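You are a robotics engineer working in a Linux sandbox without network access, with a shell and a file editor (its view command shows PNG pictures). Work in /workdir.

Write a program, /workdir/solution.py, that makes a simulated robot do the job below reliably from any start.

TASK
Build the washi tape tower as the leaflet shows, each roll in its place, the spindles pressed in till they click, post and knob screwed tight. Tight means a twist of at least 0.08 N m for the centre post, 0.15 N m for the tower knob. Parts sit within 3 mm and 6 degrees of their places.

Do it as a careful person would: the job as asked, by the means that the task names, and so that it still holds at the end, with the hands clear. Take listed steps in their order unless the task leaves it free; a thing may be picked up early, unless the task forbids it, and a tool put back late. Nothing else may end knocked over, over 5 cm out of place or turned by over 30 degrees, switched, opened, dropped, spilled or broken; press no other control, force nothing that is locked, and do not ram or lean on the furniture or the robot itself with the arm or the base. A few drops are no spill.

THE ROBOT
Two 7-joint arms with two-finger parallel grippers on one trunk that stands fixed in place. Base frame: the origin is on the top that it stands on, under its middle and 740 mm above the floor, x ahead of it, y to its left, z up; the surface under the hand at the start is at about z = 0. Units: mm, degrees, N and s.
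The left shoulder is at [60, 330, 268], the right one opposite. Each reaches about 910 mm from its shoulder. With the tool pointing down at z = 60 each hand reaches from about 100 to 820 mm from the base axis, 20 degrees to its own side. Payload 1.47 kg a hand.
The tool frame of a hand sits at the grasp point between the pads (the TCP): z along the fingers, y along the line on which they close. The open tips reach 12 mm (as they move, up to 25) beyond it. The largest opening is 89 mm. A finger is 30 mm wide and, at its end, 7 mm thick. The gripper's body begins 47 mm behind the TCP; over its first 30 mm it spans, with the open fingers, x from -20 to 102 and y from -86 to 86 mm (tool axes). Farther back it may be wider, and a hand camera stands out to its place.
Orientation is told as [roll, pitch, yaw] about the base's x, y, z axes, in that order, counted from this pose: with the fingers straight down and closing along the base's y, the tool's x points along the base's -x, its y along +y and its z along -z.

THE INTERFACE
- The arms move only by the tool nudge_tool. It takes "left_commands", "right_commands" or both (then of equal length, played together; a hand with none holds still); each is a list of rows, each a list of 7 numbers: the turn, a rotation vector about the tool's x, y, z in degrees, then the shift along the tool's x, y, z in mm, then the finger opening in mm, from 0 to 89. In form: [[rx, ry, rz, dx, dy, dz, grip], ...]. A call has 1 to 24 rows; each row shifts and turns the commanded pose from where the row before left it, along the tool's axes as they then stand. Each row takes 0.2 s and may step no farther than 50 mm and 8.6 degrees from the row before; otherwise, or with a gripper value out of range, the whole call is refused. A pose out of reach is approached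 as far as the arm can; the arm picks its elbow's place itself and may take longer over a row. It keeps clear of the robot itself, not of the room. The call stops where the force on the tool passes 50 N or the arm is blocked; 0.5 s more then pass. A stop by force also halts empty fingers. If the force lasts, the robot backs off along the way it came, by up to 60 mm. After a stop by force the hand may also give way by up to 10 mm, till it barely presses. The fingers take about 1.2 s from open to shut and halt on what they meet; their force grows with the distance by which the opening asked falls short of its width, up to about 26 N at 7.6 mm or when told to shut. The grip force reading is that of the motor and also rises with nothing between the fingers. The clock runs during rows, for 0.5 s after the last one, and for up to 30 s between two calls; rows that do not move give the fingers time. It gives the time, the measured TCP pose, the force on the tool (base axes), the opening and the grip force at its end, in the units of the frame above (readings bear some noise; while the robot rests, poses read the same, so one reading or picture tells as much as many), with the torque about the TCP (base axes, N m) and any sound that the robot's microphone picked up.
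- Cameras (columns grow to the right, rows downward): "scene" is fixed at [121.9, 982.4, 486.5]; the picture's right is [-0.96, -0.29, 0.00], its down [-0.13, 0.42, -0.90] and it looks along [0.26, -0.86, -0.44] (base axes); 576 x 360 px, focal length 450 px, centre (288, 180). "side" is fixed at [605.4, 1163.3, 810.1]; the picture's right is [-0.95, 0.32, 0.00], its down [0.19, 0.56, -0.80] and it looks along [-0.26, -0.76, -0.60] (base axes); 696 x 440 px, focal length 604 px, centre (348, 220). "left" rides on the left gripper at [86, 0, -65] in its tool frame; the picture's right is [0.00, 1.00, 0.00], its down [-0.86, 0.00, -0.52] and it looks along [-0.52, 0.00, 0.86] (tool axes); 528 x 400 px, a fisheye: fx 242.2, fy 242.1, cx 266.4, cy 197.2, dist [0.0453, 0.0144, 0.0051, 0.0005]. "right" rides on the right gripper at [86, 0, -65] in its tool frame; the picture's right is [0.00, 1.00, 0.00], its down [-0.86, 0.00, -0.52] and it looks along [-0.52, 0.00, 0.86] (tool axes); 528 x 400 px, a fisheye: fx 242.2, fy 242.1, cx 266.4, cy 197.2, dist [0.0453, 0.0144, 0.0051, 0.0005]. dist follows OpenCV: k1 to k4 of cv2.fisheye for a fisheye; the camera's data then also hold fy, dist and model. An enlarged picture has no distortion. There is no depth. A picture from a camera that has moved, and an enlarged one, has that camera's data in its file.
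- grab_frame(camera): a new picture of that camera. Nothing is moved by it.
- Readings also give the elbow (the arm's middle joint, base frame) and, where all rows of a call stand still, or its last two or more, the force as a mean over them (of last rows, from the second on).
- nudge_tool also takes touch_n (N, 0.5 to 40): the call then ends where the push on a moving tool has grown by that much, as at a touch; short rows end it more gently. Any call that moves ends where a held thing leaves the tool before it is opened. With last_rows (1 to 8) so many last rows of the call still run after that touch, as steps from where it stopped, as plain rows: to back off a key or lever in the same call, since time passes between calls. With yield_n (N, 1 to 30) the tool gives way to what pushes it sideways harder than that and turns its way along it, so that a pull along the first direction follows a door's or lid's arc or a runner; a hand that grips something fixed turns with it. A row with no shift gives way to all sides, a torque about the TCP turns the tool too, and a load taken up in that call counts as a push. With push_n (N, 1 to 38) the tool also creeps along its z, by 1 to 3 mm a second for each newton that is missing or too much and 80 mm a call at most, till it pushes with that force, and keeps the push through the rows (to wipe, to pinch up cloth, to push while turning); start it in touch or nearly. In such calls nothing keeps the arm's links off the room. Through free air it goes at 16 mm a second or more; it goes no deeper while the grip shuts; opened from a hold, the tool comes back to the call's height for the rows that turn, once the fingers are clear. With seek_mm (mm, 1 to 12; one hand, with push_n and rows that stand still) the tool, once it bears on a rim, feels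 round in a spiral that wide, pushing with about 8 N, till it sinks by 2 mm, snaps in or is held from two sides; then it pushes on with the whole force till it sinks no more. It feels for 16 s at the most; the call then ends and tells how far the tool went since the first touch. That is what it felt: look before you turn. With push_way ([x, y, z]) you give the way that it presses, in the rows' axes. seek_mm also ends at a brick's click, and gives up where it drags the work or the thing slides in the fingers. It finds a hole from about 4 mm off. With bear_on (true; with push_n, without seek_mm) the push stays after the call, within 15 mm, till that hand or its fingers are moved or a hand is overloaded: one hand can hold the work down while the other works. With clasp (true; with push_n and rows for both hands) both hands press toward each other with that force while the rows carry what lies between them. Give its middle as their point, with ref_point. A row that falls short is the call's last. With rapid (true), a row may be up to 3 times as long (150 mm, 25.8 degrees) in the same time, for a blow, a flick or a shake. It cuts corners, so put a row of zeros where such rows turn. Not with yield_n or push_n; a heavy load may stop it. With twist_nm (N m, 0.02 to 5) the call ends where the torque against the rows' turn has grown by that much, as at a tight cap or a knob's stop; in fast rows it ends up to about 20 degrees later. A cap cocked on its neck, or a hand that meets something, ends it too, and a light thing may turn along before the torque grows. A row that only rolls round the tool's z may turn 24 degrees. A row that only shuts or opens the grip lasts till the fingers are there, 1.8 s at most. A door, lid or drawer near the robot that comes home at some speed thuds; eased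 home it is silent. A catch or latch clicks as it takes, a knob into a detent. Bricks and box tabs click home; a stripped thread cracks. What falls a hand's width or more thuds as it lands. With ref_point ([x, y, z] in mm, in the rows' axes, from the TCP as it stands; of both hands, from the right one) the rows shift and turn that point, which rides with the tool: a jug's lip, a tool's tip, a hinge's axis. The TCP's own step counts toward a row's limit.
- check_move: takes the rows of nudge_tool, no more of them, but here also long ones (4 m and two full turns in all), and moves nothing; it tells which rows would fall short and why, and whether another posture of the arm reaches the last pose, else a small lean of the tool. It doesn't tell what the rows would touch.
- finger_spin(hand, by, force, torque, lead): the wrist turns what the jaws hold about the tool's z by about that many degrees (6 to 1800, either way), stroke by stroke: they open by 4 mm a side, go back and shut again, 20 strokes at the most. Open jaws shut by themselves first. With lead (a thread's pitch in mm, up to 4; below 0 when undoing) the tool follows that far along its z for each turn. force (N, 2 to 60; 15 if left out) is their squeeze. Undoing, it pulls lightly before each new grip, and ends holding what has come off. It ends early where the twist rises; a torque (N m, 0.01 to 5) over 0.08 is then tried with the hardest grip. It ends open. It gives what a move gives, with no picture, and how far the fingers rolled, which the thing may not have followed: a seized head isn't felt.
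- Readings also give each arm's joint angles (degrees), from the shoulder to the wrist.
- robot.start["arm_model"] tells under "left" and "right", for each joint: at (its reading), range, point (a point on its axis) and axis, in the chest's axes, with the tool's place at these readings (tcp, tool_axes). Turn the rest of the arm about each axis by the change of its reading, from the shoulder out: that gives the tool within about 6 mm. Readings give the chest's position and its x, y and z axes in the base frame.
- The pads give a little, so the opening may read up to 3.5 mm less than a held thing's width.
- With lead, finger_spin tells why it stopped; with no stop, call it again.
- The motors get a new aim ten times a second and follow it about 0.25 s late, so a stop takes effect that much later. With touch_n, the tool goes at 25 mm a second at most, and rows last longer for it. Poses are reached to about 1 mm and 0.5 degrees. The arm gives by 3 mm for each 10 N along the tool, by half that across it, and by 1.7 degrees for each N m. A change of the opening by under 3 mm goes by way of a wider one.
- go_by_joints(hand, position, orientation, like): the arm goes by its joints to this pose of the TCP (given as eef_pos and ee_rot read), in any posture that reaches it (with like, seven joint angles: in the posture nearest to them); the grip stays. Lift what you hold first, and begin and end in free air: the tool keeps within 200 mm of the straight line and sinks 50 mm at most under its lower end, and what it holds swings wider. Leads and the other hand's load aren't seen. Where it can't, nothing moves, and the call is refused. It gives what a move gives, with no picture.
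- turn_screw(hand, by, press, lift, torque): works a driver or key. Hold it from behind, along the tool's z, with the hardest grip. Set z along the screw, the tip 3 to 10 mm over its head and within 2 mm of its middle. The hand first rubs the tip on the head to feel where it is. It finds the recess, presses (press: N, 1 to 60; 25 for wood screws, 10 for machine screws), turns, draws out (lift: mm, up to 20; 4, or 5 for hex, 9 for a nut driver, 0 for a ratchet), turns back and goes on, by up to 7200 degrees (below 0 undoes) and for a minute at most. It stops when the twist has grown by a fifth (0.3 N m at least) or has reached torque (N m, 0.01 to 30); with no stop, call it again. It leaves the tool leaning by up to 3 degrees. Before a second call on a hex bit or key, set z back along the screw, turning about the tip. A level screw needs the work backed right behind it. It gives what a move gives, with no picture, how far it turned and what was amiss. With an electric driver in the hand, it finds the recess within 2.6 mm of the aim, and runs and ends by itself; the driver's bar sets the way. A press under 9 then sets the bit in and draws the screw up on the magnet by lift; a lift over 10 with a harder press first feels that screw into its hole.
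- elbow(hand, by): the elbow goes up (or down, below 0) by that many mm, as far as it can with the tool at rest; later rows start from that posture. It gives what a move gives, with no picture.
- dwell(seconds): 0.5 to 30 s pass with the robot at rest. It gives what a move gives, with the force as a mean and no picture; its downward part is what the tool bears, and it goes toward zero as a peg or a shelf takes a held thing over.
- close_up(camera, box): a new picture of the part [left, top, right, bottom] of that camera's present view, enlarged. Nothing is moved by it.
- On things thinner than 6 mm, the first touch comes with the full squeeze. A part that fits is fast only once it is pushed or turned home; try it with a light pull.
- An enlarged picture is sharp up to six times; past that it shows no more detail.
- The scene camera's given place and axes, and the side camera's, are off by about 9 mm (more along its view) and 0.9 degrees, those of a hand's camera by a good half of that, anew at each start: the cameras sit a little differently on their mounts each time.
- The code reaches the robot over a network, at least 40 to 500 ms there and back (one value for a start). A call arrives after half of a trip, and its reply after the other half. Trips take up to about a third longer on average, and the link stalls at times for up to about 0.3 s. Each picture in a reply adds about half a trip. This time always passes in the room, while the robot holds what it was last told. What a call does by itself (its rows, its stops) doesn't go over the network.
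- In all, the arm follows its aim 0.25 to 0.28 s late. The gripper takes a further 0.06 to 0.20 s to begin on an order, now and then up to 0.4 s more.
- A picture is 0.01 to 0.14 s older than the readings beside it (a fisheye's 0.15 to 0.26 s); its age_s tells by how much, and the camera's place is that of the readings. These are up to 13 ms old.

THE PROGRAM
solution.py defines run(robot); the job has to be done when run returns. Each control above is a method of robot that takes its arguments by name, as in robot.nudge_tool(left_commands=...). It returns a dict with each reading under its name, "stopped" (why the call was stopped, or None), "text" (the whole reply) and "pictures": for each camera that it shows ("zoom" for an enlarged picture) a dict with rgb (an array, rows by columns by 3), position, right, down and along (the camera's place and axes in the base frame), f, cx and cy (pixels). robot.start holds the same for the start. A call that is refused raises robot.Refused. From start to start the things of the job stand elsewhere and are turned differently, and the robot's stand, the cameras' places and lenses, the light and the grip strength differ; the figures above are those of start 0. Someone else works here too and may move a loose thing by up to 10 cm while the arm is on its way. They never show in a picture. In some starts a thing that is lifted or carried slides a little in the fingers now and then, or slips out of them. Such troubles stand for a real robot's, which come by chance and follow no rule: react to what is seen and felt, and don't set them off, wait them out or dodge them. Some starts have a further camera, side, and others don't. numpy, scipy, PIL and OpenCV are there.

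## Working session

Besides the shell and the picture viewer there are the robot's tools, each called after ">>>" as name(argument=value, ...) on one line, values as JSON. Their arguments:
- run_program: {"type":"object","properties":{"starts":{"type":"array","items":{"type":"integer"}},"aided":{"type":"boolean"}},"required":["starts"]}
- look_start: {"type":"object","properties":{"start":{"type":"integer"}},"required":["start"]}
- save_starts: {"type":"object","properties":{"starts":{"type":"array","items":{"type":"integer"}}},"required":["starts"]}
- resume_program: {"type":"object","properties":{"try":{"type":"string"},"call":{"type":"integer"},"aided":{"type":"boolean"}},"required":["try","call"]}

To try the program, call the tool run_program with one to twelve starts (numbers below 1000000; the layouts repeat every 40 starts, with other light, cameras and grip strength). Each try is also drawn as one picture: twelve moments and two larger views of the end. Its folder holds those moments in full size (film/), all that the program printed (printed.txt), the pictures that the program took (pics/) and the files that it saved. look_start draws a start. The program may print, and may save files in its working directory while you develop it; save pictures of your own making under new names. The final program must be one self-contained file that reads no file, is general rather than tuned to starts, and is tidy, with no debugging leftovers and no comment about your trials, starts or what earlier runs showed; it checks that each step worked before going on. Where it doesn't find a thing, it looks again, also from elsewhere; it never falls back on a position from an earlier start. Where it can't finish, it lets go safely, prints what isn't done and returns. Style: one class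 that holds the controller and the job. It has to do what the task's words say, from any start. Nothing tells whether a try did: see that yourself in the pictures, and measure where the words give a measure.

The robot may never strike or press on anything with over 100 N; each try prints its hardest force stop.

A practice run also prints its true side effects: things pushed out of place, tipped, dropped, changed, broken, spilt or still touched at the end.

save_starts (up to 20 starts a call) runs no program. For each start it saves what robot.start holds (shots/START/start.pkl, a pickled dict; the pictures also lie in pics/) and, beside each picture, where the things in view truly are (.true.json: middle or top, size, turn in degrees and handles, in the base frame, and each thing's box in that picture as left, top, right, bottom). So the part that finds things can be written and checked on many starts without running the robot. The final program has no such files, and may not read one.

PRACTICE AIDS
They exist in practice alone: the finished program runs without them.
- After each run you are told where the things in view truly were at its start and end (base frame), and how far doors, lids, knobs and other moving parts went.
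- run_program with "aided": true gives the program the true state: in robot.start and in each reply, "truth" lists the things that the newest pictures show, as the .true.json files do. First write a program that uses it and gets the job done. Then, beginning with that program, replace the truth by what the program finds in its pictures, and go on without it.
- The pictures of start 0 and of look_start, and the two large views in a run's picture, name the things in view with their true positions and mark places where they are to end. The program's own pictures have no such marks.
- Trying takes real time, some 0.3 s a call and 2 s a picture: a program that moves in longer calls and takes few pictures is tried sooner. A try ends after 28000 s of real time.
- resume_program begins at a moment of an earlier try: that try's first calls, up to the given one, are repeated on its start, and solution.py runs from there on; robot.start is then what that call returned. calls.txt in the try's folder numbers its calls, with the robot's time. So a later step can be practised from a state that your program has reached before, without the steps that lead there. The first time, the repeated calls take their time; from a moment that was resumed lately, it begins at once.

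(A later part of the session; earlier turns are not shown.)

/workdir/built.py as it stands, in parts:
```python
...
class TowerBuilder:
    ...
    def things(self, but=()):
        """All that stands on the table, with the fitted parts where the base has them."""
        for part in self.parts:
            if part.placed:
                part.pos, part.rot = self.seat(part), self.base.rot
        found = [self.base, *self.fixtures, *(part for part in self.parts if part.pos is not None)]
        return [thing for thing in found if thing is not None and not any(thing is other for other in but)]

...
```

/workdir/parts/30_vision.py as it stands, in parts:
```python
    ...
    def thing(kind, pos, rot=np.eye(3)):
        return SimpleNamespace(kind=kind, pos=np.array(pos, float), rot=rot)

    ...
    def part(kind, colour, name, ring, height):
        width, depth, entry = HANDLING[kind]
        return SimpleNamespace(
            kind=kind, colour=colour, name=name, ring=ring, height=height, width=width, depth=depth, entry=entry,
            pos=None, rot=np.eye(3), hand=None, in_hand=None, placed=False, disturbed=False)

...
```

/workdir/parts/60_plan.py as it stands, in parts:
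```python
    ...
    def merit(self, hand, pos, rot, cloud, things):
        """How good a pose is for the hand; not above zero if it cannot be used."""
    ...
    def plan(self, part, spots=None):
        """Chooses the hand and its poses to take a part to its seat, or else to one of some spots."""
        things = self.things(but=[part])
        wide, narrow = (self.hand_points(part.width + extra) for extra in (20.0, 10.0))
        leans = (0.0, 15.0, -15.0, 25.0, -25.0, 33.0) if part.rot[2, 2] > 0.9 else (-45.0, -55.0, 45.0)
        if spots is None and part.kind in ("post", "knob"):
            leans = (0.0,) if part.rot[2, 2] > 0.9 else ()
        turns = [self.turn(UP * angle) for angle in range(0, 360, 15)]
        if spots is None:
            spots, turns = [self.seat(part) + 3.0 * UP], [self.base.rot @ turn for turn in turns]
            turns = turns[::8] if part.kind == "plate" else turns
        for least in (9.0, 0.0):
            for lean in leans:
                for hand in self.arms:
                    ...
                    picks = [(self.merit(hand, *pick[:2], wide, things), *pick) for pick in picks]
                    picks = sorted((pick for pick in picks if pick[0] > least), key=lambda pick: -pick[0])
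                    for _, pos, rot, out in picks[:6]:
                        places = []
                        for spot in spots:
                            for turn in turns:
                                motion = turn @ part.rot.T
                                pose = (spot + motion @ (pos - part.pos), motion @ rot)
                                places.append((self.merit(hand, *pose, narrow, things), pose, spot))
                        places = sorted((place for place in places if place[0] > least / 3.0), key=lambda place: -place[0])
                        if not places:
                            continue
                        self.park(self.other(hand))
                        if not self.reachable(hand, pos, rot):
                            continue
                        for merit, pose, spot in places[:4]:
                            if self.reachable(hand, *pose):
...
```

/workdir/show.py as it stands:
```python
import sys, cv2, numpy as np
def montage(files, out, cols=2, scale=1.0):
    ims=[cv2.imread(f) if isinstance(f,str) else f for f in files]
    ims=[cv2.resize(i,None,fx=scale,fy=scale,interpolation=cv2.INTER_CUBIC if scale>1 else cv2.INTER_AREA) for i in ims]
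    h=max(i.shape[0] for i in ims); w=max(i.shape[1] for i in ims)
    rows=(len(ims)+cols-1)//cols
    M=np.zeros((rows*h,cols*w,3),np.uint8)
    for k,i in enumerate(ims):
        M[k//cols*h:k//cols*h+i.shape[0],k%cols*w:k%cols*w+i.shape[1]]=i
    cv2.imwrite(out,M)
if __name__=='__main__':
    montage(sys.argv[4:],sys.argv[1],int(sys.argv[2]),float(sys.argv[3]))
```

```bash
cd /workdir && cat parts/70_job.py parts/90_debug.py harness.py t6.py
```

```text
    # ------------------------------------------------------------------ handling a part

    def hold(self, part):
        """Notes how a part lies in its hand."""
        pos, rot = self.pose(part.hand)
        part.in_hand = rot.T @ (part.pos - pos), rot.T @ part.rot

    def track(self, part):
        """Brings the place of a held part up to date."""
        if abs(self.gap(part.hand) - part.width) > 5.0:
            raise Trouble("it is not in the fingers")
        pos, rot = self.pose(part.hand)
        part.pos, part.rot = pos + rot @ part.in_hand[0], rot @ part.in_hand[1]

    def pick(self, part, move):
        """Looks at a part from close by, grips it and lifts it."""
        hand = move.hand
        if not self.arms[hand].calibrated:
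            self.set_grip(hand, OPEN)
            self.calibrate(hand)
        self.arms[hand].grip = part.width + 20.0
        grasp = part.rot.T @ move.rot
        free = part.kind == "plate" or part.rot[2, 2] < 0.9
        self.travel(hand, self.grip_pose(part, move.rot, move.out) + 55.0 * UP, move.rot)
        view, others, before = self.zoom(hand, [part], 16.0), self.things(but=[part]), part.pos
        quality = self.match([view], [part], [3, 3, 0.3, 0, 0, 3 * free], others)
        mismatch = self.mismatch(part, self.colour([view], part, others))
        self.log("pick", part.name, part.pos, part.pos - before, "q", quality, "colour", mismatch)
        self.keep("pick", [view], [part])
        if quality < 0.3:
            raise Trouble("it is not where it was seen")
        rot = part.rot @ grasp
        pos = self.grip_pose(part, rot, move.out)
        self.arrive(hand, [(pos + 45.0 * UP, rot)], rest=0)
        self.descend(hand, pos[2] + 6.0, 4.0)
        self.shift(hand, pos - self.pose(hand)[0], step=3.0, touch_n=4.0)
        if self.pose(hand)[0][2] > pos[2] + 2.5:
            raise Trouble("the fingers met something on their way down")
        self.set_grip(hand, 0.0)
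        tool_pos, tool_rot = self.pose(hand)
        part.pos = part.pos - tool_rot[:, 1] * (tool_rot[:, 1] @ (part.pos - tool_pos))
        part.hand, part.disturbed = hand, True
        self.hold(part)
        self.log("gripped", self.gap(hand), self.state[hand + "_grasp_force"], part.in_hand[0], tool_pos - pos)
        self.track(part)
        if self.shift(hand, 20.0 * UP, step=7.0, rest=0):
            raise Trouble("it does not come up")

    def descend(self, hand, z, limit):
        """Lowers the tool to a height. Returns False if it touches something before that."""
        for _ in range(3):
            tare = self.force(hand)
            if not self.shift(hand, (z - self.arms[hand].aim[0][2]) * UP, step=5.0, touch_n=limit):
                return True
            self.follow(hand, [], rest=3)
            self.log("touch", self.pose(hand)[0], self.force(hand) - tare)
            if (self.force(hand) - tare)[2] > 1.2:
                break
        return False

    def line_up(self, part, foot, rot):
        """The tool pose near these axes that holds a part upright with its foot at a point."""
        offset, held = part.in_hand
        if part.kind == "plate" and part.pos is not None:
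            turn = self.heading((self.base.rot.T @ rot @ held)[:, 0])
            rot = self.base.rot @ self.turn(UP * 120.0 * np.round(turn / 120.0)) @ held.T
        else:
            tilt = np.degrees(np.cross((rot @ held)[:, 2], UP))
            rot = self.turn(tilt) @ rot if np.linalg.norm(tilt) > 0.5 else rot
        return foot - rot @ offset, rot

    def measure_tower(self, view):
        frame, before = self.frame(), self.base.pos
        self.base.pos = self.at_height(self.base.pos, 0.0)
        quality = self.match([view], self.frame(), [2.5, 2.5, 0.3, 0, 0, 2], self.things(but=frame))
        self.log("  tower", self.base.pos, self.base.pos - before, self.heading(self.base.rot[:, 0]), "q", quality)
        if quality < 0.4:
            raise Trouble("the base is not where it was seen")

    def measure_held(self, view, part):
        """Finds how a part really lies in the fingers."""
        self.track(part)
        before, others = part.in_hand, self.things(but=[part])
        best = None
        for spread in ([0.7, 0.3, 0.7, 0.2, 0.7, 0.5], [4, 0.3, 4, 0.2, 4, 0.5]):
            seen = self.thing(part.kind, part.pos, part.rot)
            spread[5] *= part.kind == "plate"
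            quality = self.match([view], [seen], spread, others, view.tool[1])
            if best is None or quality > best[0] + 0.03:
                best = quality, seen
            self.log("     try", view.tool[1].T @ (seen.pos - part.pos), self.turn_vector(view.tool[1].T @ seen.rot @ part.rot.T @ view.tool[1]), quality)
        part.pos, part.rot = best[1].pos, best[1].rot
        self.hold(part)
        return best[0]

    def present(self, part, move):
        """Carries a part over its seat, looks at both and lines them up."""
        hand, rot = part.hand, move.place_rot
        self.travel(hand, *self.line_up(part, self.at_height(self.seat(part), part.entry + 18.0), rot))
        for _ in range(3):
            self.track(part)
            view = self.zoom(hand, [self.base, part])
            self.measure_held(view, part)
            self.measure_tower(view)
            self.keep("present", [view], [part] + self.frame())
            pos, rot = self.line_up(part, self.at_height(self.seat(part), part.entry + 18.0), rot)
            change = np.linalg.norm(pos - self.arms[hand].aim[0])
            if change < 4.0:
                self.arrive(hand, [(pos - 11.0 * UP, rot)], step=6.0, rest=3)
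                return
            self.arrive(hand, [(pos, rot)])
        raise Trouble("it does not stay lined up")

    def feel_down(self, part, goal, tare, limit):
        """Lowers a part in small steps over goal. Returns False if it bears on something first."""
        for _ in range(30):
            self.track(part)
            force = self.force(part.hand) - tare
            self.log("     ", part.pos - goal, force)
            if force[2] > limit:
                return False
            if part.pos[2] < goal[2] + 0.3:
                return True
            error = goal - part.pos
            self.shift(part.hand, np.clip(error * [0.8, 0.8, 1.0], -1.6, 1.6), rest=3)
        return False

    def press(self, hand, tare, load, steps=12):
        """Presses down with a load, and gives way to what pushes the tool sideways."""
        for _ in range(steps):
            force = self.force(hand) - tare
            self.log("     press", self.pose(hand)[0], force, self.heard)
            if abs(force[2] - load) < 0.8 + 0.1 * load and self.flat(force) < 1.0 + 0.25 * load:
                return True
            self.shift(hand, np.clip((force - load * UP) * [0.13, 0.13, 0.33], -2.0, 2.0), rest=3)
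        return False

    def enter(self, part):
        """Brings a part into its hole or onto its pins. Returns the tool's force without a load."""
        hand = part.hand
        tare = self.force(hand)
        floor = part.entry - 3.0 if part.kind != "plate" else 85.0
        for attempt in range(14):
            radius = 0.0 if attempt < 3 else 0.6 if attempt < 8 else 1.1
            aside = radius * self.ray(attempt * 144.0)
            goal = self.at_height(self.seat(part) + aside, floor)
            if self.feel_down(part, goal, tare, 2.2):
                return tare
            view = self.zoom(hand, [self.base, part])
            self.measure_tower(view)
            self.measure_held(view, part)
            self.keep("contact", [view], [part] + self.frame())
            self.log("contact", part.pos - self.seat(part), part.entry - part.height)
            if part.pos[2] < floor + 0.7:
                return tare
            lifted = self.at_height(self.seat(part), part.pos[2] + 4.0)
            self.shift(hand, 4.0 * UP)
            self.follow(hand, [self.line_up(part, lifted, self.arms[hand].aim[1])], rest=3)
        raise Trouble("it does not go in")

    def release(self, part):
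        """Opens the fingers a little and takes the hand up and away."""
        hand, part.hand = part.hand, None
        self.set_grip(hand, part.width + 10.0)
        pos, rot = self.arms[hand].aim
        self.follow(hand, [(pos + 15.0 * UP, rot)], step=8.0, rest=0)
        self.arrive(hand, [(self.at_height(pos, max(pos[2] + 60.0, 160.0)), rot)])

    def seat_spindle(self, part):
        tare = self.enter(part)
        self.heard = ""
        for load in (5.0, 11.0, 18.0):
            self.press(part.hand, tare, load)
            if self.heard:
                break
        self.track(part)
        self.log("seated", part.pos - self.seat(part), self.heard)
        if not self.heard:
            raise Trouble("it does not click")
        self.press(part.hand, tare, 0.0)

    def seat_roll(self, part):
        hand = part.hand
        self.track(part)
        self.shift(hand, self.at_height(self.seat(part) - part.pos, -3.0))
        self.track(part)
        over = self.pose(hand)[0][2] - part.pos[2]
        self.descend(hand, max(part.height + over + 0.5, 45.0), 2.5)
        self.track(part)
        self.log("seated", part.pos - self.seat(part), self.force(hand))
        if part.pos[2] > 76.0:
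            raise Trouble("it does not go over the spindle")

    def seat_plate(self, part):
        tare = self.enter(part)
        self.press(part.hand, tare, 2.0, 6)
        self.track(part)
        self.log("seated", part.pos - self.seat(part))

    def twist(self, hand, count=6):
        """The mean torque on the tool about the vertical."""
        readings = []
        for _ in range(count):
            self.note(self.robot.dwell(seconds=0.5))
            readings.append(self.state[hand + "_moment"][2])
        return np.mean(readings)

    def swing(self, hand, angle, lead=0.0, **options):
        """Turns the tool clockwise about the tower's axis."""
        pos, rot = self.arms[hand].aim
        centre = pos + self.at_height(self.base.pos - self.pose(hand)[0], 0.0)
        count = int(np.ceil(abs(angle) / 8.3))
        turns = [(self.turn(-UP * angle * share), share) for share in np.arange(1, count + 1) / count]
        return self.follow(hand, [(centre + turn @ (pos - centre) - UP * lead * share * angle / 360.0, turn @ rot)
                                  for turn, share in turns], **options)

    def screw(self, part, torque):
        """Screws a part down, stroke by stroke, and tightens it."""
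        hand = part.hand
        tare = self.enter(part)
        azimuth = self.heading(self.base.pos - self.arms[hand].shoulder)
        for stroke in range(24):
            self.press(hand, tare, 5.5)
            roll = self.wrist_angles(hand, *self.arms[hand].aim)[1]
            z0 = self.pose(hand)[0][2]
            stopped = self.swing(hand, np.clip(roll + 120.0, 30.0, 199.0), 1.0, rest=0, twist_nm=0.7 * torque)
            self.follow(hand, [], rest=3)
            self.log("stroke", stroke, z0, self.pose(hand)[0], self.force(hand) - tare, self.wrist_angles(hand, *self.pose(hand))[1], stopped, self.twist(hand, 3), self.heard)
            if stopped:
                self.press(hand, tare, 5.5)
                for k in range(14):
                    self.swing(hand, 4.0)
                    self.log("   tighten", self.twist(hand, 4), self.heard)
                self.follow(hand, [], rest=3)
                self.press(hand, tare, 0.0)
                return
            self.press(hand, tare, 0.0)
            self.track(part)
            self.set_grip(hand, part.width + 9.0)
            rot = self.tool(azimuth + 95.0)
            pos = self.grip_pose(self.thing_of(part, self.at_height(self.base.pos, part.pos[2])), rot, np.zeros(3))
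            self.follow(hand, self.route(hand, self.arms[hand].aim, (pos, rot), 1000.0), rest=0)
            self.shift(hand, pos - self.pose(hand)[0], rest=3)
            tare = self.force(hand)
            self.set_grip(hand, 0.0)
            self.follow(hand, [], rest=3)
            self.hold(part)
        raise Trouble("it does not get tight")

    def thing_of(self, part, pos):
        part.pos, part.rot = pos, np.eye(3)
        return part

    def inspect(self, hand, part):
        """Measures in a picture how far a part is from its seat."""
        part.pos, part.rot = self.seat(part), self.base.rot
        view = self.zoom(hand, [self.base, part])
        self.measure_tower(view)
        seen = self.thing(part.kind, self.seat(part), self.base.rot)
        play = 1.5 if "roll" in part.kind else 0.3
        quality = self.match([view], [seen], [play, play, 3, 0, 0, 0], self.things(but=[part]))
        self.keep("inspect", [view], [seen] + self.frame())
        self.log("inspect", part.name, seen.pos - self.seat(part), "q", quality)

    def fit(self, part):
        move = self.plan(part)
        self.pick(part, move)
        self.present(part, move)
        if part.kind == "spindle":
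            self.seat_spindle(part)
        elif part.kind == "plate":
            self.seat_plate(part)
        elif part.kind in ("post", "knob"):
            self.screw(part, 0.08 if part.kind == "post" else 0.15)
        else:
            self.seat_roll(part)
        self.release(part)
        part.placed = True
        self.inspect(move.hand, part)

    def build(self):
        self.park("right")
        self.park("left")
        self.survey()
        for part in self.parts:
            self.fit(part)
        self.park("left")
        self.park("right")

    kept = []

    def log(self, *items):
        def show(item):
            if isinstance(item, (np.ndarray, list)) and len(item) and not isinstance(item[0], str):
                return "[" + " ".join(f"{v:.2f}" for v in item) + "]"
            return f"{item:.3f}" if isinstance(item, (float, np.floating)) else str(item)
        with open("log.txt", "a") as file:
            print(f"{self.state['time']:.0f}", *map(show, items), file=file)

    def keep(self, tag, views, things=()):
        import copy
        import pickle
        bare = [SimpleNamespace(**{k: v for k, v in vars(view).items() if k not in ("smooth", "plan")}) for view in views]
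        self.kept.append(tag)
        with open("kept.pkl", "ab") as file:
            pickle.dump(dict(tag=tag, time=self.state["time"], views=bare, things=copy.deepcopy(list(things)), base=self.base,
                             parts=self.parts, sockets=self.sockets, fixtures=self.fixtures,
                             mount={h: a.mount for h, a in self.arms.items()}), file)


def run(robot):
    TowerBuilder(robot).build()
import pickle,glob,json,numpy as np,cv2,time,types,sys
from types import SimpleNamespace
from show import montage
def load():
    src=''.join(open(f).read() for f in sorted(glob.glob('/workdir/parts/*.py')))
    open('/workdir/built.py','w').write(src)
    import importlib,built; importlib.reload(built); return built
S=load()
def builder(n=0):
    return S.TowerBuilder(SimpleNamespace(start=pickle.load(open(f'/workdir/shots/{n if n<28 else 0}/start.pkl','rb'))))
def toview(b,p,hand='left',gap=88.8):
    v=b.view(p.get('hand',hand),p); v.tag=p['tag']; v.gap=gap
    if 'rot' in p:
        from lib0 import rmat
        v.tool=(np.array(p['tcp']),rmat(p['rot']))
    else: v.tool=p['tcp']
    return v
def truth(n):
    T={}
    for f in glob.glob(f'/workdir/shots/{n}/pics/*.true.json'):
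        for t in json.load(open(f))['things']: T[(t['name'],tuple(t['centre']))]=t
    return list(T.values())
def draw(b,v,things,others=(),k=1,col=(0,255,255)):
    im=cv2.resize(v.rgb[...,::-1],None,fx=k,fy=k,interpolation=cv2.INTER_CUBIC)
    if things:
        P,_=b.outline(v,things,others)
        for u in b.project(v,P): cv2.circle(im,tuple(np.rint((u+.5)*k-.5).astype(int).tolist()),0 if k==1 else 1,col,-1)
    return im
def survey(run,n):
    b=builder(n); V,base,mount=pickle.load(open(f'/workdir/runs/{run}_start{n}/views.pkl','rb')); b.arms['left'].mount=mount; b.base=base
    return b,V,truth(n)
SURV=[('014',19),('015',0),('015',1),('015',7),('015',24)]
from harness import *
import os
for run,n in SURV:
    b,V,T=survey(run,n); b.log=lambda *a:None; b.sockets=dict(red=0,green=1,brown=2)
    t=time.time(); b.map_table(V); b.identify(V); t1=time.time()-t
    b.park=lambda h:None; b.reachable=lambda *a:True
    out=[]; b.log=lambda *a:out.append(f"{a[1][:7]}:{a[2][0]}{a[4]:.0f}({a[7]:.0f},{a[10]:.0f})")
    t=time.time()
    for p in b.parts:
        if p.pos is None: out.append('MISSING '+p.name); continue
        if b.plan(p) is None: out.append('NOPLAN '+p.name)
        p.placed=True
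    print(n,round(t1),round(time.time()-t),' '.join(out), len(b.free_spots()))
```

```bash
cd /workdir && python3 - <<'E'
import re
p='parts/60_plan.py'; s=open(p).read()
s=s.replace("""        things = self.things(but=[part])
        wide, narrow""","""        things = self.things(but=[part])
        beside = [thing for thing in things
                  if spots is not None or not (getattr(thing, "placed", False) and part.ring and thing.ring == part.ring)]
        wide, narrow""")
s=s.replace("places.append((self.merit(hand, *pose, narrow, things), pose, spot))","places.append((self.merit(hand, *pose, narrow, beside), pose, spot))")
open(p,'w').write(s)
E
python3 t6.py
```

```text
19 20 4 centre :l0(22,22) spindle:l0(22,20) spindle:l0(17,22) spindle:r0(22,21) brown r:l0(22,15) green r:l0(22,16) red rol:l0(22,13) cream r:l15(15,20) teal ro:l0(22,22) orange :l15(22,11) black r:r0(21,21) blue ro:l0(15,22) yellow :r0(20,21) purple :l0(20,22) pink ro:l0(19,20) plate:l0(22,12) knob:r0(22,20) 4
0 19 4 centre :l0(22,22) spindle:l0(22,20) spindle:l0(22,21) spindle:l0(17,21) brown r:l25(21,20) green r:l0(22,16) red rol:l0(17,16) cream r:l0(22,20) teal ro:l0(17,21) orange :l0(11,21) black r:l0(22,20) blue ro:r0(21,20) yellow :l0(22,21) purple :l25(21,21) pink ro:l0(22,21) plate:l0(21,12) knob:l0(22,20) 4
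1 19 11 NOPLAN centre post spindle:l0(22,11) spindle:r0(22,11) spindle:l15(22,17) brown r:l0(22,8) NOPLAN green roll red rol:l15(22,18) cream r:l0(22,11) NOPLAN teal roll orange :l33(22,21) black r:l0(22,11) blue ro:l25(22,21) yellow :l15(22,18) purple :l25(22,21) pink ro:l15(22,18) plate:l15(21,13) NOPLAN knob 4
7 18 3 centre :l0(22,22) spindle:l0(22,20) spindle:l0(22,21) spindle:l0(22,21) brown r:l0(22,15) green r:l0(22,16) red rol:l0(16,14) cream r:l0(22,20) teal ro:r0(21,20) orange :l0(22,21) black r:l0(22,20) blue ro:l0(18,21) yellow :r0(22,21) purple :l0(22,21) pink ro:l0(22,21) plate:l0(21,12) knob:r0(22,20) 4
24 17 3 centre :l0(22,22) spindle:l15(18,17) spindle:l0(22,19) spindle:r0(22,20) brown r:r0(14,15) green r:l0(20,15) red rol:l0(22,16) cream r:l0(22,21) teal ro:l0(22,19) orange :l0(15,21) black r:l0(22,21) blue ro:l0(22,19) yellow :l0(22,21) purple :l0(20,19) pink ro:l0(22,21) plate:l0(21,12) knob:r0(22,20) 4
```

```bash
cd /workdir && cat parts/*.py > solution.py && python3 -c "import solution"
```

```text
(no output)
```

>>> run_program(starts=[0])

```text
start 0: the program crashed; ended at 1004 s after 501 calls; force stops 0; side effects: none; picture: runs/016_start0/film.png
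truly, at the start (base frame, mm): tape tower base middle [368.0, 117.0, 13.0], turned -85.0 degrees; three-armed plate middle [178.0, -109.0, 5.0], turned -83.0 degrees; maple washi roll middle [236.0, 106.0, 8.0], turned -20.0 degrees; striped washi roll middle [197.0, 172.0, 8.0], turned -91.0 degrees; daisy washi roll middle [376.0, 431.0, 8.0], turned 7.0 degrees; spotted washi roll middle [502.0, 482.0, 8.0], turned -114.0 degrees; fern washi roll middle [300.0, 246.0, 8.0], turned 179.0 degrees; striped washi roll middle [493.0, 197.0, 8.0], turned 85.0 degrees; starry washi roll middle [191.0, 263.0, 8.0], turned -119.0 degrees; spotted washi roll middle [180.0, 381.0, 8.0], turned 82.0 degrees; maple washi roll middle [100.0, 455.0, 15.0], turned -4.0 degrees; fern washi roll middle [302.0, 339.0, 8.0], turned 175.0 degrees; starry washi roll middle [379.0, 298.0, 8.0], turned -84.0 degrees; centre post middle [493.0, -18.0, 46.0], turned -97.0 degrees; tape spindle middle [328.0, -130.0, 41.0], turned 93.0 degrees; tape spindle middle [438.0, -246.0, 41.0], turned -15.0 degrees
truly, at the end (base frame, mm): tape tower base middle [366.0, 115.0, 13.0], turned -84.0 degrees; three-armed plate middle [178.0, -109.0, 5.0], turned -83.0 degrees; maple washi roll middle [341.0, 151.0, 23.0], turned 138.0 degrees; striped washi roll middle [197.0, 172.0, 8.0], turned -91.0 degrees; daisy washi roll middle [376.0, 431.0, 8.0], turned 7.0 degrees; spotted washi roll middle [502.0, 482.0, 8.0], turned -114.0 degrees; fern washi roll middle [348.0, 73.0, 23.0], turned 81.0 degrees; striped washi roll middle [513.0, 282.0, 8.0], turned 90.0 degrees; starry washi roll middle [191.0, 263.0, 8.0], turned -119.0 degrees; spotted washi roll middle [180.0, 381.0, 8.0],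 turned 82.0 degrees; maple washi roll middle [414.0, 119.0, 30.0], turned -72.0 degrees; fern washi roll middle [413.0, 118.0, 53.0], turned -179.0 degrees; starry washi roll middle [379.0, 298.0, 8.0], turned -84.0 degrees; centre post middle [366.0, 115.0, 57.0], turned -92.0 degrees; tape spindle middle [412.0, 119.0, 47.0], turned 158.0 degrees; tape spindle middle [340.0, 152.0, 48.0], turned -9.0 degrees
Traceback (most recent call last):
  File "solution.py", line 1251, in run
    TowerBuilder(robot).build()
    ~~~~~~~~~~~~~~~~~~~~~~~~~^^
  File "solution.py", line 1225, in build
    self.fit(part)
    ~~~~~~~~^^^^^^
  File "solution.py", line 1206, in fit
    self.pick(part, move)
    ~~~~~~~~~^^^^^^^^^^^^
  File "solution.py", line 970, in pick
    raise Trouble("it is not where it was seen")
<run_path>.Trouble: it is not where it was seen
```

```bash
cd /workdir && ls runs/016_start0 && wc -l runs/016_start0/log.txt && head -150 runs/016_start0/log.txt | cut -c1-170
```

```text
calls.txt
film
film.png
kept.pkl
log.txt
pics
printed.txt
solution.py
297 runs/016_start0/log.txt
20 base [339.04 300.25 -0.17] 0.273 0.239 [0.26 0.22 0.24]
36 base [359.43 112.93 -3.26] 0.505 0.751 [0.35 0.82 -0.27]
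72 calibrated left 0.732 [367.22 116.95 0.00] [5.66 1.07 -4.45 0.39 0.47 -0.36]
140   found cream roll [301.34 338.67 0.00] 1.000 1.427
140   found yellow roll [375.70 430.76 0.00] 1.000 1.364
140   found red roll [237.13 105.62 0.00] 1.000 1.342
140   found orange roll [197.55 170.74 0.00] 1.000 1.330
140   found green roll [300.25 245.59 0.00] 1.000 1.300
140   found pink roll [500.91 482.54 0.00] 1.000 1.296
140   found blue roll [190.33 262.78 0.00] 1.000 1.290
140   found purple roll [179.26 380.46 0.00] 1.000 1.282
140   found black roll [378.73 297.93 0.00] 1.000 1.258
140   found brown roll [98.76 454.82 0.00] 1.000 1.247
140   found knob [435.22 -103.44 0.00] 1.000 1.231
140   found teal roll [492.01 197.42 0.00] 1.000 1.216
140   found plate [169.27 -111.36 0.00] 1.000 1.209
140   found centre post [493.47 -17.75 4.00] 1.000 1.056
140   found spindle in the brown ring [327.36 -130.74 0.00] 1.000 1.041
140   found spindle in the green ring [427.59 -177.96 0.00] 1.000 0.896
140   found spindle in the red ring [438.14 -245.70 0.00] 1.000 0.875
140 plan centre post left lean 0.000 pick -45.000 21.803 place -39.999 21.835
172 pick centre post [492.43 -16.58 3.75] [-1.04 1.17 -0.25] q 0.614 colour 1.797
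181 gripped 15.800 25.200 [0.02 0.00 58.25] [-0.13 0.18 0.25]
186      try [-0.21 -0.27 0.11] [-0.39 0.44 -0.00] 0.691
186      try [-0.42 -0.27 0.51] [-0.42 0.82 0.00] 0.697
186   tower [367.75 117.80 -0.13] [0.53 0.84 -0.13] 5.055 q 0.718
189       [-0.22 0.61 9.66] [0.00 0.00 0.00]
191       [-0.42 0.11 7.56] [-0.18 -0.06 0.40]
193       [-0.14 0.15 6.16] [-0.21 -0.12 0.29]
195       [-0.12 -0.39 3.86] [-0.13 -0.25 0.37]
197       [0.06 0.45 3.06] [-0.13 -0.28 0.65]
198       [0.28 0.01 2.56] [-1.06 0.50 3.51]
198   tower [367.58 117.85 0.06] [-0.17 0.05 0.20] 4.997 q 0.702
198      try [0.14 0.00 0.65] [-0.03 0.09 0.00] 0.672
198      try [-0.12 0.01 1.13] [-0.07 0.53 -0.00] 0.667
198 contact [0.56 -0.13 8.84] 10.000
203       [-0.94 0.77 4.61] [-0.27 0.07 0.66]
205       [0.44 -0.09 3.31] [-0.04 0.06 0.56]
207       [0.44 0.11 1.91] [0.05 -0.13 0.23]
209       [-0.35 -0.28 1.11] [0.01 1.50 2.75]
209   tower [367.57 117.71 -1.07] [-0.00 -0.14 -1.13] 4.975 q 0.704
209      try [-0.20 -0.08 1.32] [0.13 -0.50 -0.00] 0.672
209      try [-0.68 -0.10 2.14] [0.08 0.22 0.00] 0.671
209 contact [-0.44 0.07 7.86] 10.000
209      press [366.80 116.50 82.10] [0.01 1.50 2.75] 
212      press [366.70 116.40 80.50] [-0.05 0.14 0.77] 
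213      press [366.80 116.30 78.80] [0.14 0.04 0.25] 
215      press [366.60 116.50 77.90] [-0.79 0.15 0.70] 
217      press [366.70 117.00 77.50] [-2.17 2.60 5.76] 
219      press [366.80 116.90 77.40] [-1.95 2.59 5.19] 
221      press [366.30 117.40 77.10] [1.33 0.67 3.30] 
223      press [366.30 117.40 77.10] [-0.85 1.61 7.61] 
224      press [366.30 117.40 77.10] [0.72 -1.22 4.04] 
226      press [366.40 117.40 77.10] [-2.63 0.31 7.99] 
228      press [366.30 117.40 77.10] [0.04 0.46 5.05] 
238 stroke 0 77.100 [367.80 118.60 76.80] [1.80 -0.34 4.28] -120.574 None 0.023 
238      press [367.70 118.60 76.80] [1.67 -0.52 4.37] 
240      press [367.40 118.80 76.70] [0.25 -0.29 0.10] 
256      press [367.60 117.90 74.00] [-1.12 0.17 0.07] 
257      press [367.70 117.90 74.00] [-2.95 1.37 4.91] 
259      press [367.70 117.90 74.00] [-2.56 0.99 4.96] 
261      press [367.60 117.80 74.00] [-1.02 1.66 4.24] 
273 stroke 1 74.000 [366.80 118.00 73.40] [-2.42 -0.26 5.72] -104.016 None 0.013 
273      press [366.90 118.00 73.40] [-1.96 -0.05 5.70] 
275      press [366.90 118.00 73.40] [-0.04 -0.54 0.52] 
290      press [367.40 118.40 74.30] [-0.85 2.22 1.87] 
292      press [367.40 118.40 74.30] [-1.15 1.71 2.70] 
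294      press [367.40 118.40 74.30] [-2.32 2.07 5.16] 
295      press [367.40 118.40 74.30] [-1.74 2.90 6.99] 
297      press [367.30 118.40 74.30] [0.71 0.42 4.02] 
299      press [367.30 118.40 74.30] [0.73 0.94 3.48] 
301      press [367.30 118.40 74.30] [-0.16 0.86 6.18] 
313 stroke 2 74.300 [367.60 118.10 73.70] [-0.82 4.65 5.72] -103.445 None 0.010 
313      press [367.60 117.90 73.70] [-0.22 3.93 5.02] 
315      press [367.50 117.90 73.70] [1.58 2.16 1.99] 
317      press [367.50 117.90 73.70] [-0.05 0.33 0.23] 
332      press [366.60 117.20 73.00] [0.76 -0.20 -0.14] 
333      press [366.70 117.10 73.00] [-0.47 0.40 2.60] 
335      press [366.70 117.10 73.00] [-1.84 1.03 5.39] 
348 stroke 3 73.000 [368.50 118.30 72.40] [-2.89 2.59 5.91] -103.861 None 0.010 
348      press [368.60 118.20 72.40] [-2.39 2.28 5.78] 
350      press [368.60 118.00 72.10] [-0.58 1.76 0.99] 
351      press [368.70 117.90 72.10] [-0.08 0.49 0.22] 
366      press [367.70 117.50 73.30] [0.76 -0.36 0.04] 
368      press [367.80 117.50 73.30] [-1.62 0.78 4.88] 
380 stroke 4 73.300 [367.80 117.90 72.50] [0.79 -2.68 1.69] -103.978 None 0.000 
380      press [367.80 118.10 72.50] [0.63 -3.03 1.99] 
382      press [367.70 118.00 72.50] [2.37 -0.35 2.27] 
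384      press [367.70 118.00 72.50] [1.11 -1.32 0.02] 
386      press [367.70 118.00 72.50] [0.57 -0.40 -0.05] 
400      press [367.10 117.00 71.40] [0.60 -0.68 -0.15] 
402      press [367.10 116.90 71.40] [-1.79 0.91 5.50] 
414 stroke 5 71.400 [368.90 118.70 70.80] [-0.76 0.22 3.24] -104.190 None -0.013 
414      press [369.00 118.70 70.80] [-0.66 -0.15 3.18] 
416      press [368.90 118.70 70.80] [0.15 -0.02 0.45] 
431      press [367.60 117.80 70.50] [-0.88 0.79 0.47] 
432      press [367.60 117.80 70.50] [-2.76 1.45 5.30] 
434      press [367.60 117.80 70.50] [-2.76 1.46 5.21] 
436      press [367.60 117.80 70.50] [-2.60 1.72 5.04] 
438      press [367.50 117.80 70.50] [0.19 0.39 3.77] 
440      press [367.50 117.80 70.50] [-0.03 0.37 3.71] 
442      press [367.60 117.80 70.50] [-0.77 0.86 6.12] 
454 stroke 6 70.500 [368.20 118.00 70.20] [0.77 0.60 3.82] -103.993 None 0.000 
454      press [368.10 118.00 70.20] [0.51 0.40 3.70] 
456      press [368.00 118.10 70.20] [2.45 -0.39 1.30] 
458      press [367.90 118.10 70.20] [2.07 -0.44 1.83] 
459      press [367.90 118.10 70.20] [2.38 -0.56 1.84] 
461      press [367.50 118.30 70.10] [0.00 0.29 0.79] 
476      press [367.40 118.20 70.60] [-1.52 0.43 0.10] 
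477      press [367.40 118.20 70.60] [-2.87 1.12 4.73] 
479      press [367.50 118.20 70.60] [-2.85 1.15 4.84] 
481      press [367.50 118.10 70.60] [-2.57 1.16 4.93] 
483      press [367.50 118.10 70.60] [-2.06 2.51 7.23] 
485      press [367.40 118.20 70.60] [0.04 0.14 3.61] 
487      press [367.40 118.20 70.60] [-0.37 0.25 3.85] 
488      press [367.40 118.20 70.50] [-1.10 0.34 6.17] 
499 stroke 7 70.500 [367.40 117.50 70.40] [-0.68 -0.70 0.15] -18.745 stopped in row 16 (left hand): the torque grew by the amount asked; the commanded pose is now the mea
499      press [367.40 117.50 70.40] [-0.64 -0.72 0.43] 
501      press [367.40 117.50 70.40] [-1.46 0.17 2.63] 
502      press [367.40 117.50 70.40] [-2.37 0.91 5.25] 
504      press [367.40 117.50 70.40] [-2.52 0.65 5.31] 
506      press [367.50 117.50 70.40] [-2.44 0.71 5.37] 
508      press [367.40 117.50 70.40] [-0.73 -0.11 6.16] 
516    tighten 0.080 
523    tighten 0.068 
530    tighten 0.085 
538    tighten 0.080 
545    tighten 0.093 
553    tighten 0.110 
560    tighten 0.120 
568    tighten 0.120 
576    tighten 0.103 
583    tighten 0.080 
590    tighten 0.062 
598    tighten 0.085 
606    tighten 0.115 
613    tighten 0.140 
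615      press [367.70 117.80 69.40] [0.14 1.09 4.67] 
617      press [366.70 118.00 69.20] [1.38 -1.49 -0.03] 
619      press [366.70 118.00 69.20] [0.61 -0.88 0.60] 
620      press [366.80 117.50 69.20] [-0.24 0.89 0.72] 
625   tower [365.99 115.11 0.01] [-1.58 -2.60 1.08] 5.673 q 0.700
625 inspect centre post [0.26 0.17 0.19] q 0.587
625 plan spindle in the brown ring left lean 0.000 pick -60.000 21.996 place 5.673 20.851
633 pick spindle in the brown ring [327.34 -129.12 -0.22] [-0.02 1.62 -0.22] q 0.564 colour 2.805
642 gripped 25.900 26.300 [-0.09 -0.00 69.92] [0.06 -0.08 0.12]
648      try [-1.37 -0.76 0.91] [-0.50 0.53 -0.00] 0.522
648      try [-1.64 -0.79 1.47] [-0.48 0.83 -0.00] 0.521
648   tower [364.92 115.83 0.15] [-1.07 0.72 0.14] 5.674 q 0.664
651       [-0.27 0.46 9.89] [0.00 0.00 0.00]
```

View /workdir/runs/016_start0/film.png

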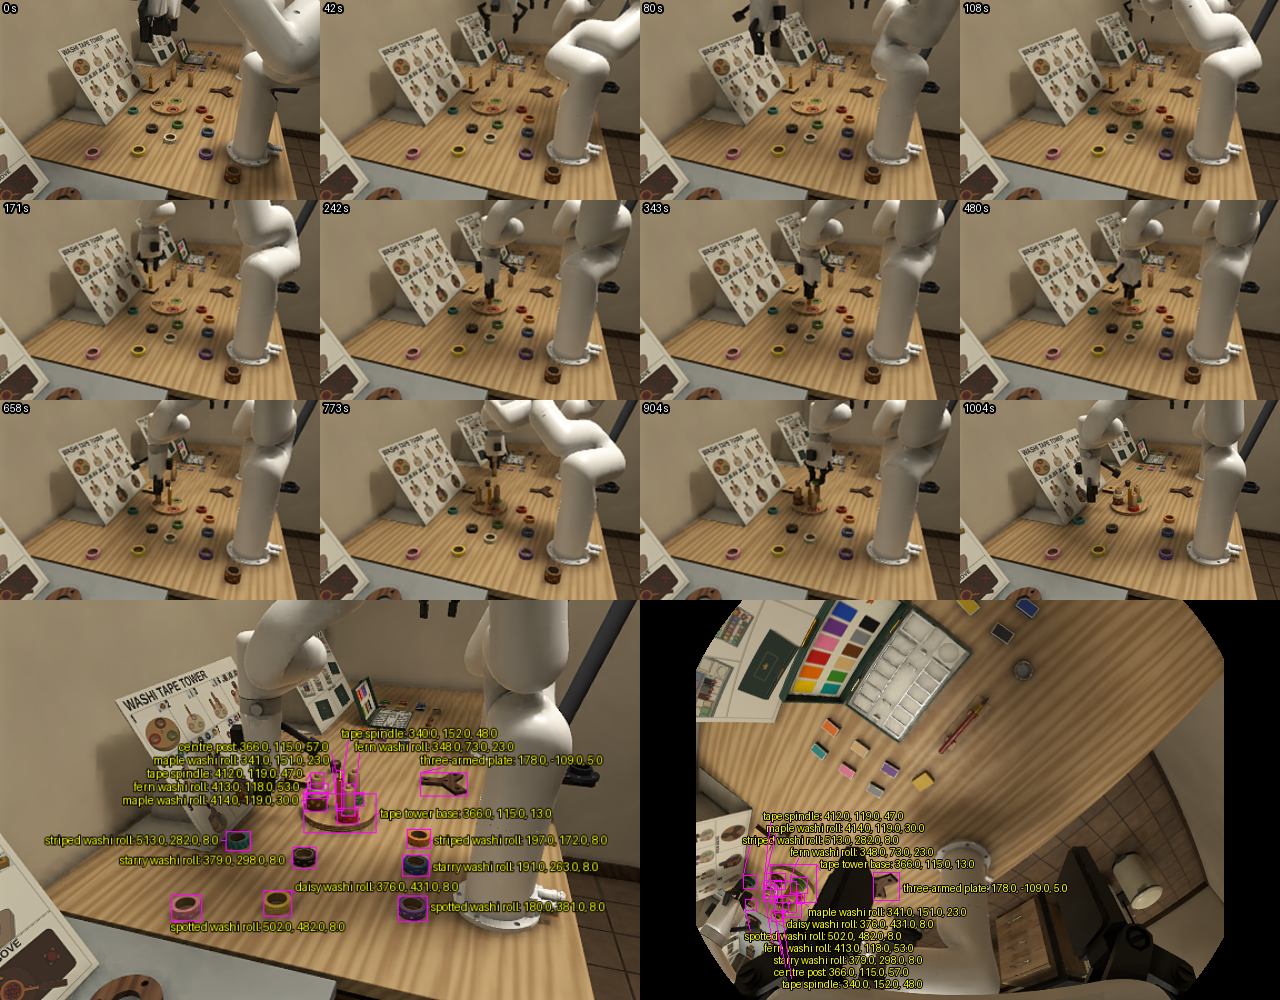

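```bash
cd /workdir && sed -n 151,297p runs/016_start0/log.txt | cut -c1-130; ls runs/016_start0/pics | wc -l; ls runs/016_start0/pics | sed -n 1,12p; awk '{print $3}' runs/016_start0/calls.txt | sort | uniq -c | sort -rn | head; head -5 runs/016_start0/calls.txt | cut -c1-200; ls -la --time-style=full-iso runs/016_start0 | head -12
```

```text
653       [-0.37 0.26 7.69] [0.45 0.23 -0.19]
654       [0.03 -0.54 6.69] [0.24 0.08 -0.17]
656       [-0.27 0.26 5.09] [0.24 0.16 0.40]
658       [-0.17 0.26 2.79] [0.62 -0.36 0.19]
660       [0.13 -0.64 1.79] [0.36 0.09 0.40]
662       [0.57 -0.74 1.79] [-0.90 0.01 4.18]
662   tower [365.15 116.01 0.40] [0.24 0.17 0.25] 5.667 q 0.639
662      try [0.58 0.00 -0.03] [0.05 0.73 0.00] 0.491
662      try [1.05 0.02 -0.04] [0.03 1.06 0.00] 0.489
662 contact [0.91 -0.86 7.41] 9.000
666       [-0.25 -0.03 5.25] [-0.05 -0.01 0.33]
668       [-0.15 -0.43 3.75] [0.64 0.02 -0.06]
670       [0.35 0.57 2.15] [0.28 0.06 0.28]
672       [0.31 0.33 2.04] [1.11 0.69 2.62]
672   tower [365.34 115.86 0.44] [0.19 -0.15 0.04] 5.702 q 0.641
672      try [-0.44 0.04 1.36] [-0.05 0.02 -0.00] 0.511
672      try [-0.82 0.02 1.61] [-0.05 -0.02 -0.00] 0.517
672 contact [-0.34 0.37 6.25] 9.000
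672      press [413.50 119.60 84.80] [1.11 0.69 2.62] 
674      press [413.80 119.50 82.30] [-1.50 0.08 1.55] 
676      press [413.70 119.50 81.20] [-1.19 -0.32 0.86] 
678      press [413.60 119.30 80.10] [-0.31 -0.08 0.29] 
680      press [413.40 119.40 78.40] [-0.05 0.17 0.13] 
682      press [413.40 119.40 77.10] [-0.05 0.43 0.60] 
684      press [413.30 119.70 75.80] [-1.08 0.65 2.72] snap
686      press [413.10 119.80 75.80] [-0.23 -1.71 2.55] snap
687      press [413.30 119.80 75.70] [-1.72 -0.32 5.75] snap
687 seated [-0.77 0.30 -2.85] snap
687      press [413.30 119.80 75.70] [-1.72 -0.32 5.75] snap
689      press [413.20 119.80 75.80] [-0.24 -0.83 0.93] snap
691      press [413.20 119.80 75.80] [-0.69 0.06 0.44] snap
696   tower [366.04 115.88 0.38] [0.70 0.02 -0.06] 5.759 q 0.648
696 inspect spindle in the brown ring [-0.24 0.11 -0.15] q 0.477
696 plan spindle in the green ring left lean 0.000 pick -60.000 21.815 place -114.241 19.721
702 pick spindle in the green ring [426.80 -176.61 -0.29] [-0.79 1.35 -0.29] q 0.532 colour 2.019
711 gripped 25.700 25.800 [0.50 -0.00 70.69] [-0.00 0.71 0.89]
718      try [0.57 -0.08 0.53] [-0.05 0.69 -0.00] 0.461
718      try [0.43 -0.08 0.96] [-0.05 0.96 -0.00] 0.457
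718   tower [367.07 115.73 -0.02] [1.03 -0.16 -0.40] 5.700 q 0.672
721       [-0.24 -0.06 9.88] [0.00 0.00 0.00]
723       [-0.24 -0.06 7.98] [0.23 0.14 -0.18]
725       [0.77 0.09 6.58] [0.16 0.36 0.08]
727       [-0.23 -0.21 4.48] [0.02 0.53 -0.03]
729       [0.06 -0.16 2.68] [0.08 0.28 0.03]
730       [0.27 -0.21 1.88] [-0.03 0.24 -0.07]
732       [0.34 0.92 -0.52] [0.82 -0.23 0.00]
732      press [348.20 75.20 82.70] [0.82 -0.23 0.00] 
734      press [348.30 75.10 81.60] [0.67 -0.17 0.23] 
736      press [348.20 75.10 79.50] [0.34 0.11 0.10] 
738      press [348.10 75.00 77.90] [0.56 0.06 0.31] 
739      press [348.10 75.10 76.40] [-0.08 0.64 -0.18] snap
741      press [348.10 75.00 76.40] [-2.17 2.13 5.11] snap
743      press [348.20 74.90 76.30] [-1.84 2.50 5.48] snap
745      press [348.20 75.20 76.30] [-0.35 -0.61 2.70] snap
747      press [348.10 75.20 76.30] [0.78 -0.03 4.69] snap
747 seated [0.13 0.97 -0.91] snap
747      press [348.10 75.20 76.30] [0.78 -0.03 4.69] snap
748      press [348.10 75.10 76.30] [1.71 1.18 3.18] snap
750      press [347.70 75.00 76.40] [1.75 0.83 0.88] snap
752      press [347.70 75.00 76.40] [0.58 0.29 0.50] snap
757   tower [365.97 115.28 0.04] [-1.10 -0.45 0.06] 5.519 q 0.628
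757 inspect spindle in the green ring [0.07 -0.06 0.54] q 0.426
757 plan spindle in the red ring left lean 0.000 pick -60.000 16.844 place -54.481 21.306
764 pick spindle in the red ring [437.55 -244.38 -0.35] [-0.59 1.32 -0.35] q 0.566 colour 1.665
773 gripped 26.000 25.600 [-0.26 -0.00 69.95] [0.55 -0.12 0.15]
780      try [-0.92 -0.06 0.67] [-0.33 0.70 -0.00] 0.514
780      try [-1.27 -0.06 1.45] [-0.37 1.23 -0.00] 0.518
780   tower [366.06 116.29 0.18] [0.09 1.01 0.13] 5.506 q 0.641
783       [0.17 -0.19 9.10] [0.00 0.00 0.00]
785       [0.18 0.26 7.41] [-0.23 -0.32 -0.03]
787       [-0.02 0.36 6.01] [-0.34 -0.15 0.08]
788       [0.08 0.26 3.81] [0.11 -0.16 0.15]
790       [0.08 0.26 2.81] [-0.03 0.01 0.52]
792       [0.45 -1.02 2.11] [-0.62 -0.29 2.65]
792   tower [366.16 116.07 0.33] [0.10 -0.21 0.16] 5.496 q 0.638
792      try [0.09 -0.24 0.48] [-0.13 0.49 -0.00] 0.568
792      try [0.37 -0.25 0.67] [-0.11 0.93 -0.00] 0.564
792 contact [0.60 -0.73 7.29] 9.000
796       [-0.03 0.12 4.55] [-0.51 -0.45 0.25]
798       [-0.03 0.32 3.45] [-0.01 -0.40 0.13]
800       [0.27 0.12 1.85] [-0.14 -0.33 0.23]
802       [0.64 -0.14 1.75] [-0.27 1.15 5.08]
802   tower [366.07 116.01 0.27] [-0.09 -0.06 -0.06] 5.535 q 0.638
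802      try [0.38 0.35 0.16] [0.05 0.18 0.00] 0.532
802      try [1.97 0.28 -0.18] [0.10 1.03 0.00] 0.548
802 contact [0.69 -0.57 7.30] 9.000
806       [-0.28 0.19 4.28] [-0.13 -0.30 0.37]
808       [-0.28 0.19 3.48] [-0.14 -0.53 -0.02]
810       [0.22 0.39 1.68] [-0.02 -0.32 0.28]
812       [0.17 0.09 0.89] [-1.37 1.36 1.45]
814       [0.25 0.19 0.78] [-1.76 1.23 3.14]
814   tower [366.40 115.86 0.35] [0.33 -0.15 0.07] 5.494 q 0.639
814      try [0.38 -0.06 0.17] [-0.04 0.15 -0.00] 0.529
814      try [1.65 -0.11 -0.18] [-0.00 0.76 -0.00] 0.546
814 contact [0.16 0.05 6.26] 9.000
814      press [340.60 151.20 84.00] [-1.76 1.23 3.14] 
816      press [340.10 151.20 81.20] [-0.84 0.76 0.51] 
818      press [340.20 150.80 80.40] [-1.03 2.31 1.73] 
820      press [339.90 151.40 79.50] [-1.21 1.07 1.05] 
822      press [340.20 151.40 77.40] [-0.25 0.30 0.37] 
824      press [340.30 151.30 76.80] [-0.78 0.21 1.36] 
826      press [339.40 152.10 75.80] [-0.80 1.35 3.95] snap
826 seated [-0.93 0.58 -1.95] snap
826      press [339.40 152.10 75.80] [-0.80 1.35 3.95] snap
828      press [339.20 152.20 76.20] [0.09 -0.04 -0.44] snap
832   tower [366.12 114.93 0.08] [-0.28 -0.93 -0.27] 5.717 q 0.603
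832 inspect spindle in the red ring [-0.00 0.19 -0.25] q 0.482
832 plan brown roll left lean 25.000 pick 75.000 21.552 place 5.717 21.082
842 pick brown roll [98.43 454.47 0.19] [-0.33 -0.35 0.19] q 0.504 colour 1.261
851 gripped 40.900 25.100 [13.08 -0.00 38.48] [0.27 0.51 0.47]
861      try [-0.71 -1.05 0.40] [-0.13 0.64 -0.00] 0.553
861      try [-0.76 -1.03 0.29] [-0.12 0.38 -0.00] 0.561
861   tower [365.13 114.96 0.17] [-0.99 0.03 0.09] 5.794 q 0.655
872 touch [417.60 119.40 55.80] [0.78 0.02 1.33]
872 seated [0.99 0.14 0.21] [-0.02 0.32 0.83]
876   tower [365.22 114.99 0.01] [0.08 0.03 -0.16] 5.802 q 0.660
876 inspect brown roll [0.78 -0.06 -1.13] q 0.615
876 plan green roll left lean 0.000 pick -15.000 21.863 place -114.198 14.763
883 pick green roll [298.42 247.24 -0.04] [-1.83 1.64 -0.04] q 0.434 colour 3.237
892 gripped 40.300 25.500 [0.05 -0.00 28.14] [-0.12 -0.44 0.54]
899      try [1.25 -0.53 -0.46] [-0.05 0.43 0.00] 0.489
899      try [1.52 -0.52 -0.69] [-0.05 0.74 -0.00] 0.497
899   tower [366.46 114.61 0.09] [1.24 -0.38 0.08] 5.769 q 0.616
908 seated [0.54 0.35 2.43] [0.50 0.50 0.20]
913   tower [365.95 114.54 0.29] [-0.51 -0.08 0.19] 5.755 q 0.587
913 inspect green roll [0.75 0.65 -0.81] q 0.549
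913 plan red roll left lean 0.000 pick 150.000 16.064 place -54.245 15.953
921 pick red roll [235.94 105.08 -0.17] [-1.20 -0.55 -0.17] q 0.474 colour 3.786
930 gripped 41.200 25.400 [0.17 -0.00 27.37] [0.26 0.22 -0.23]
939      try [-1.14 -0.72 0.66] [-0.06 0.21 -0.00] 0.590
939      try [-1.60 -0.74 1.05] [-0.05 -0.12 -0.00] 0.601
939   tower [366.24 115.15 0.27] [0.29 0.61 -0.02] 5.649 q 0.580
949 seated [0.80 0.08 1.20] [0.20 1.10 0.50]
954   tower [366.24 115.30 0.42] [-0.00 0.15 0.15] 5.643 q 0.537
954 inspect red roll [0.42 0.20 -1.78] q 0.533
954 plan cream roll left lean 0.000 pick -0.000 21.935 place 5.643 20.853
960 pick cream roll [300.52 339.47 0.11] [-0.82 0.80 0.11] q 0.404 colour 0.233
969 gripped 41.700 24.700 [0.07 -0.00 27.69] [-0.02 -0.27 0.09]
975      try [0.80 -1.39 -0.90] [-0.12 0.63 0.00] 0.463
975      try [1.28 -1.31 -1.44] [-0.13 0.82 -0.00] 0.450
975   tower [365.36 115.21 0.21] [-0.88 -0.09 -0.21] 5.724 q 0.602
985 touch [411.20 117.90 72.60] [0.32 0.34 0.28]
986 seated [0.42 -0.41 0.60] [0.60 0.00 -0.40]
991   tower [365.21 114.84 0.33] [-0.14 -0.37 0.13] 5.704 q 0.611
991 inspect cream roll [0.46 -0.88 0.33] q 0.465
991 plan teal roll left lean 0.000 pick -165.000 17.350 place -114.296 19.725
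1003 pick teal roll [499.17 200.54 0.06] [7.16 3.12 0.06] q 0.057 colour 9.656
108
000_left.json
000_left.png
000_right.json
000_right.png
000_scene.json
000_scene.png
000_side.json
000_side.png
011_left.json
011_left.png
012_zoom.json
012_zoom.png
    501 s
1 2.2 s nudge_tool
2 6.0 s go_by_joints
3 7.9 s nudge_tool
4 11.9 s go_by_joints
5 13.2 s nudge_tool
total 34340
drwxr-xr-x  4 agent agent     4096 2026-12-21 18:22:13.355492258 +0000 .
drwxr-xr-x 31 agent agent     4096 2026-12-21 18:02:14.919442029 +0000 ..
-rw-r--r--  1 agent agent    10903 1970-01-01 00:00:00.000000000 +0000 calls.txt
drwxr-xr-x  2 agent agent     4096 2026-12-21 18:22:13.107492248 +0000 film
-rw-r--r--  1 agent agent  1677049 1970-01-01 00:00:00.000000000 +0000 film.png
-rw-r--r--  1 agent agent 33351804 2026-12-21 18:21:48.483491216 +0000 kept.pkl
-rw-r--r--  1 agent agent    16671 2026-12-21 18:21:48.479491216 +0000 log.txt
drwxr-xr-x  2 agent agent     4096 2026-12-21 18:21:48.341151961 +0000 pics
-rw-r--r--  1 agent agent      665 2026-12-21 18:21:48.491491216 +0000 printed.txt
-rw-r--r--  1 agent agent    66025 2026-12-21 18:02:14.927909591 +0000 solution.py
```

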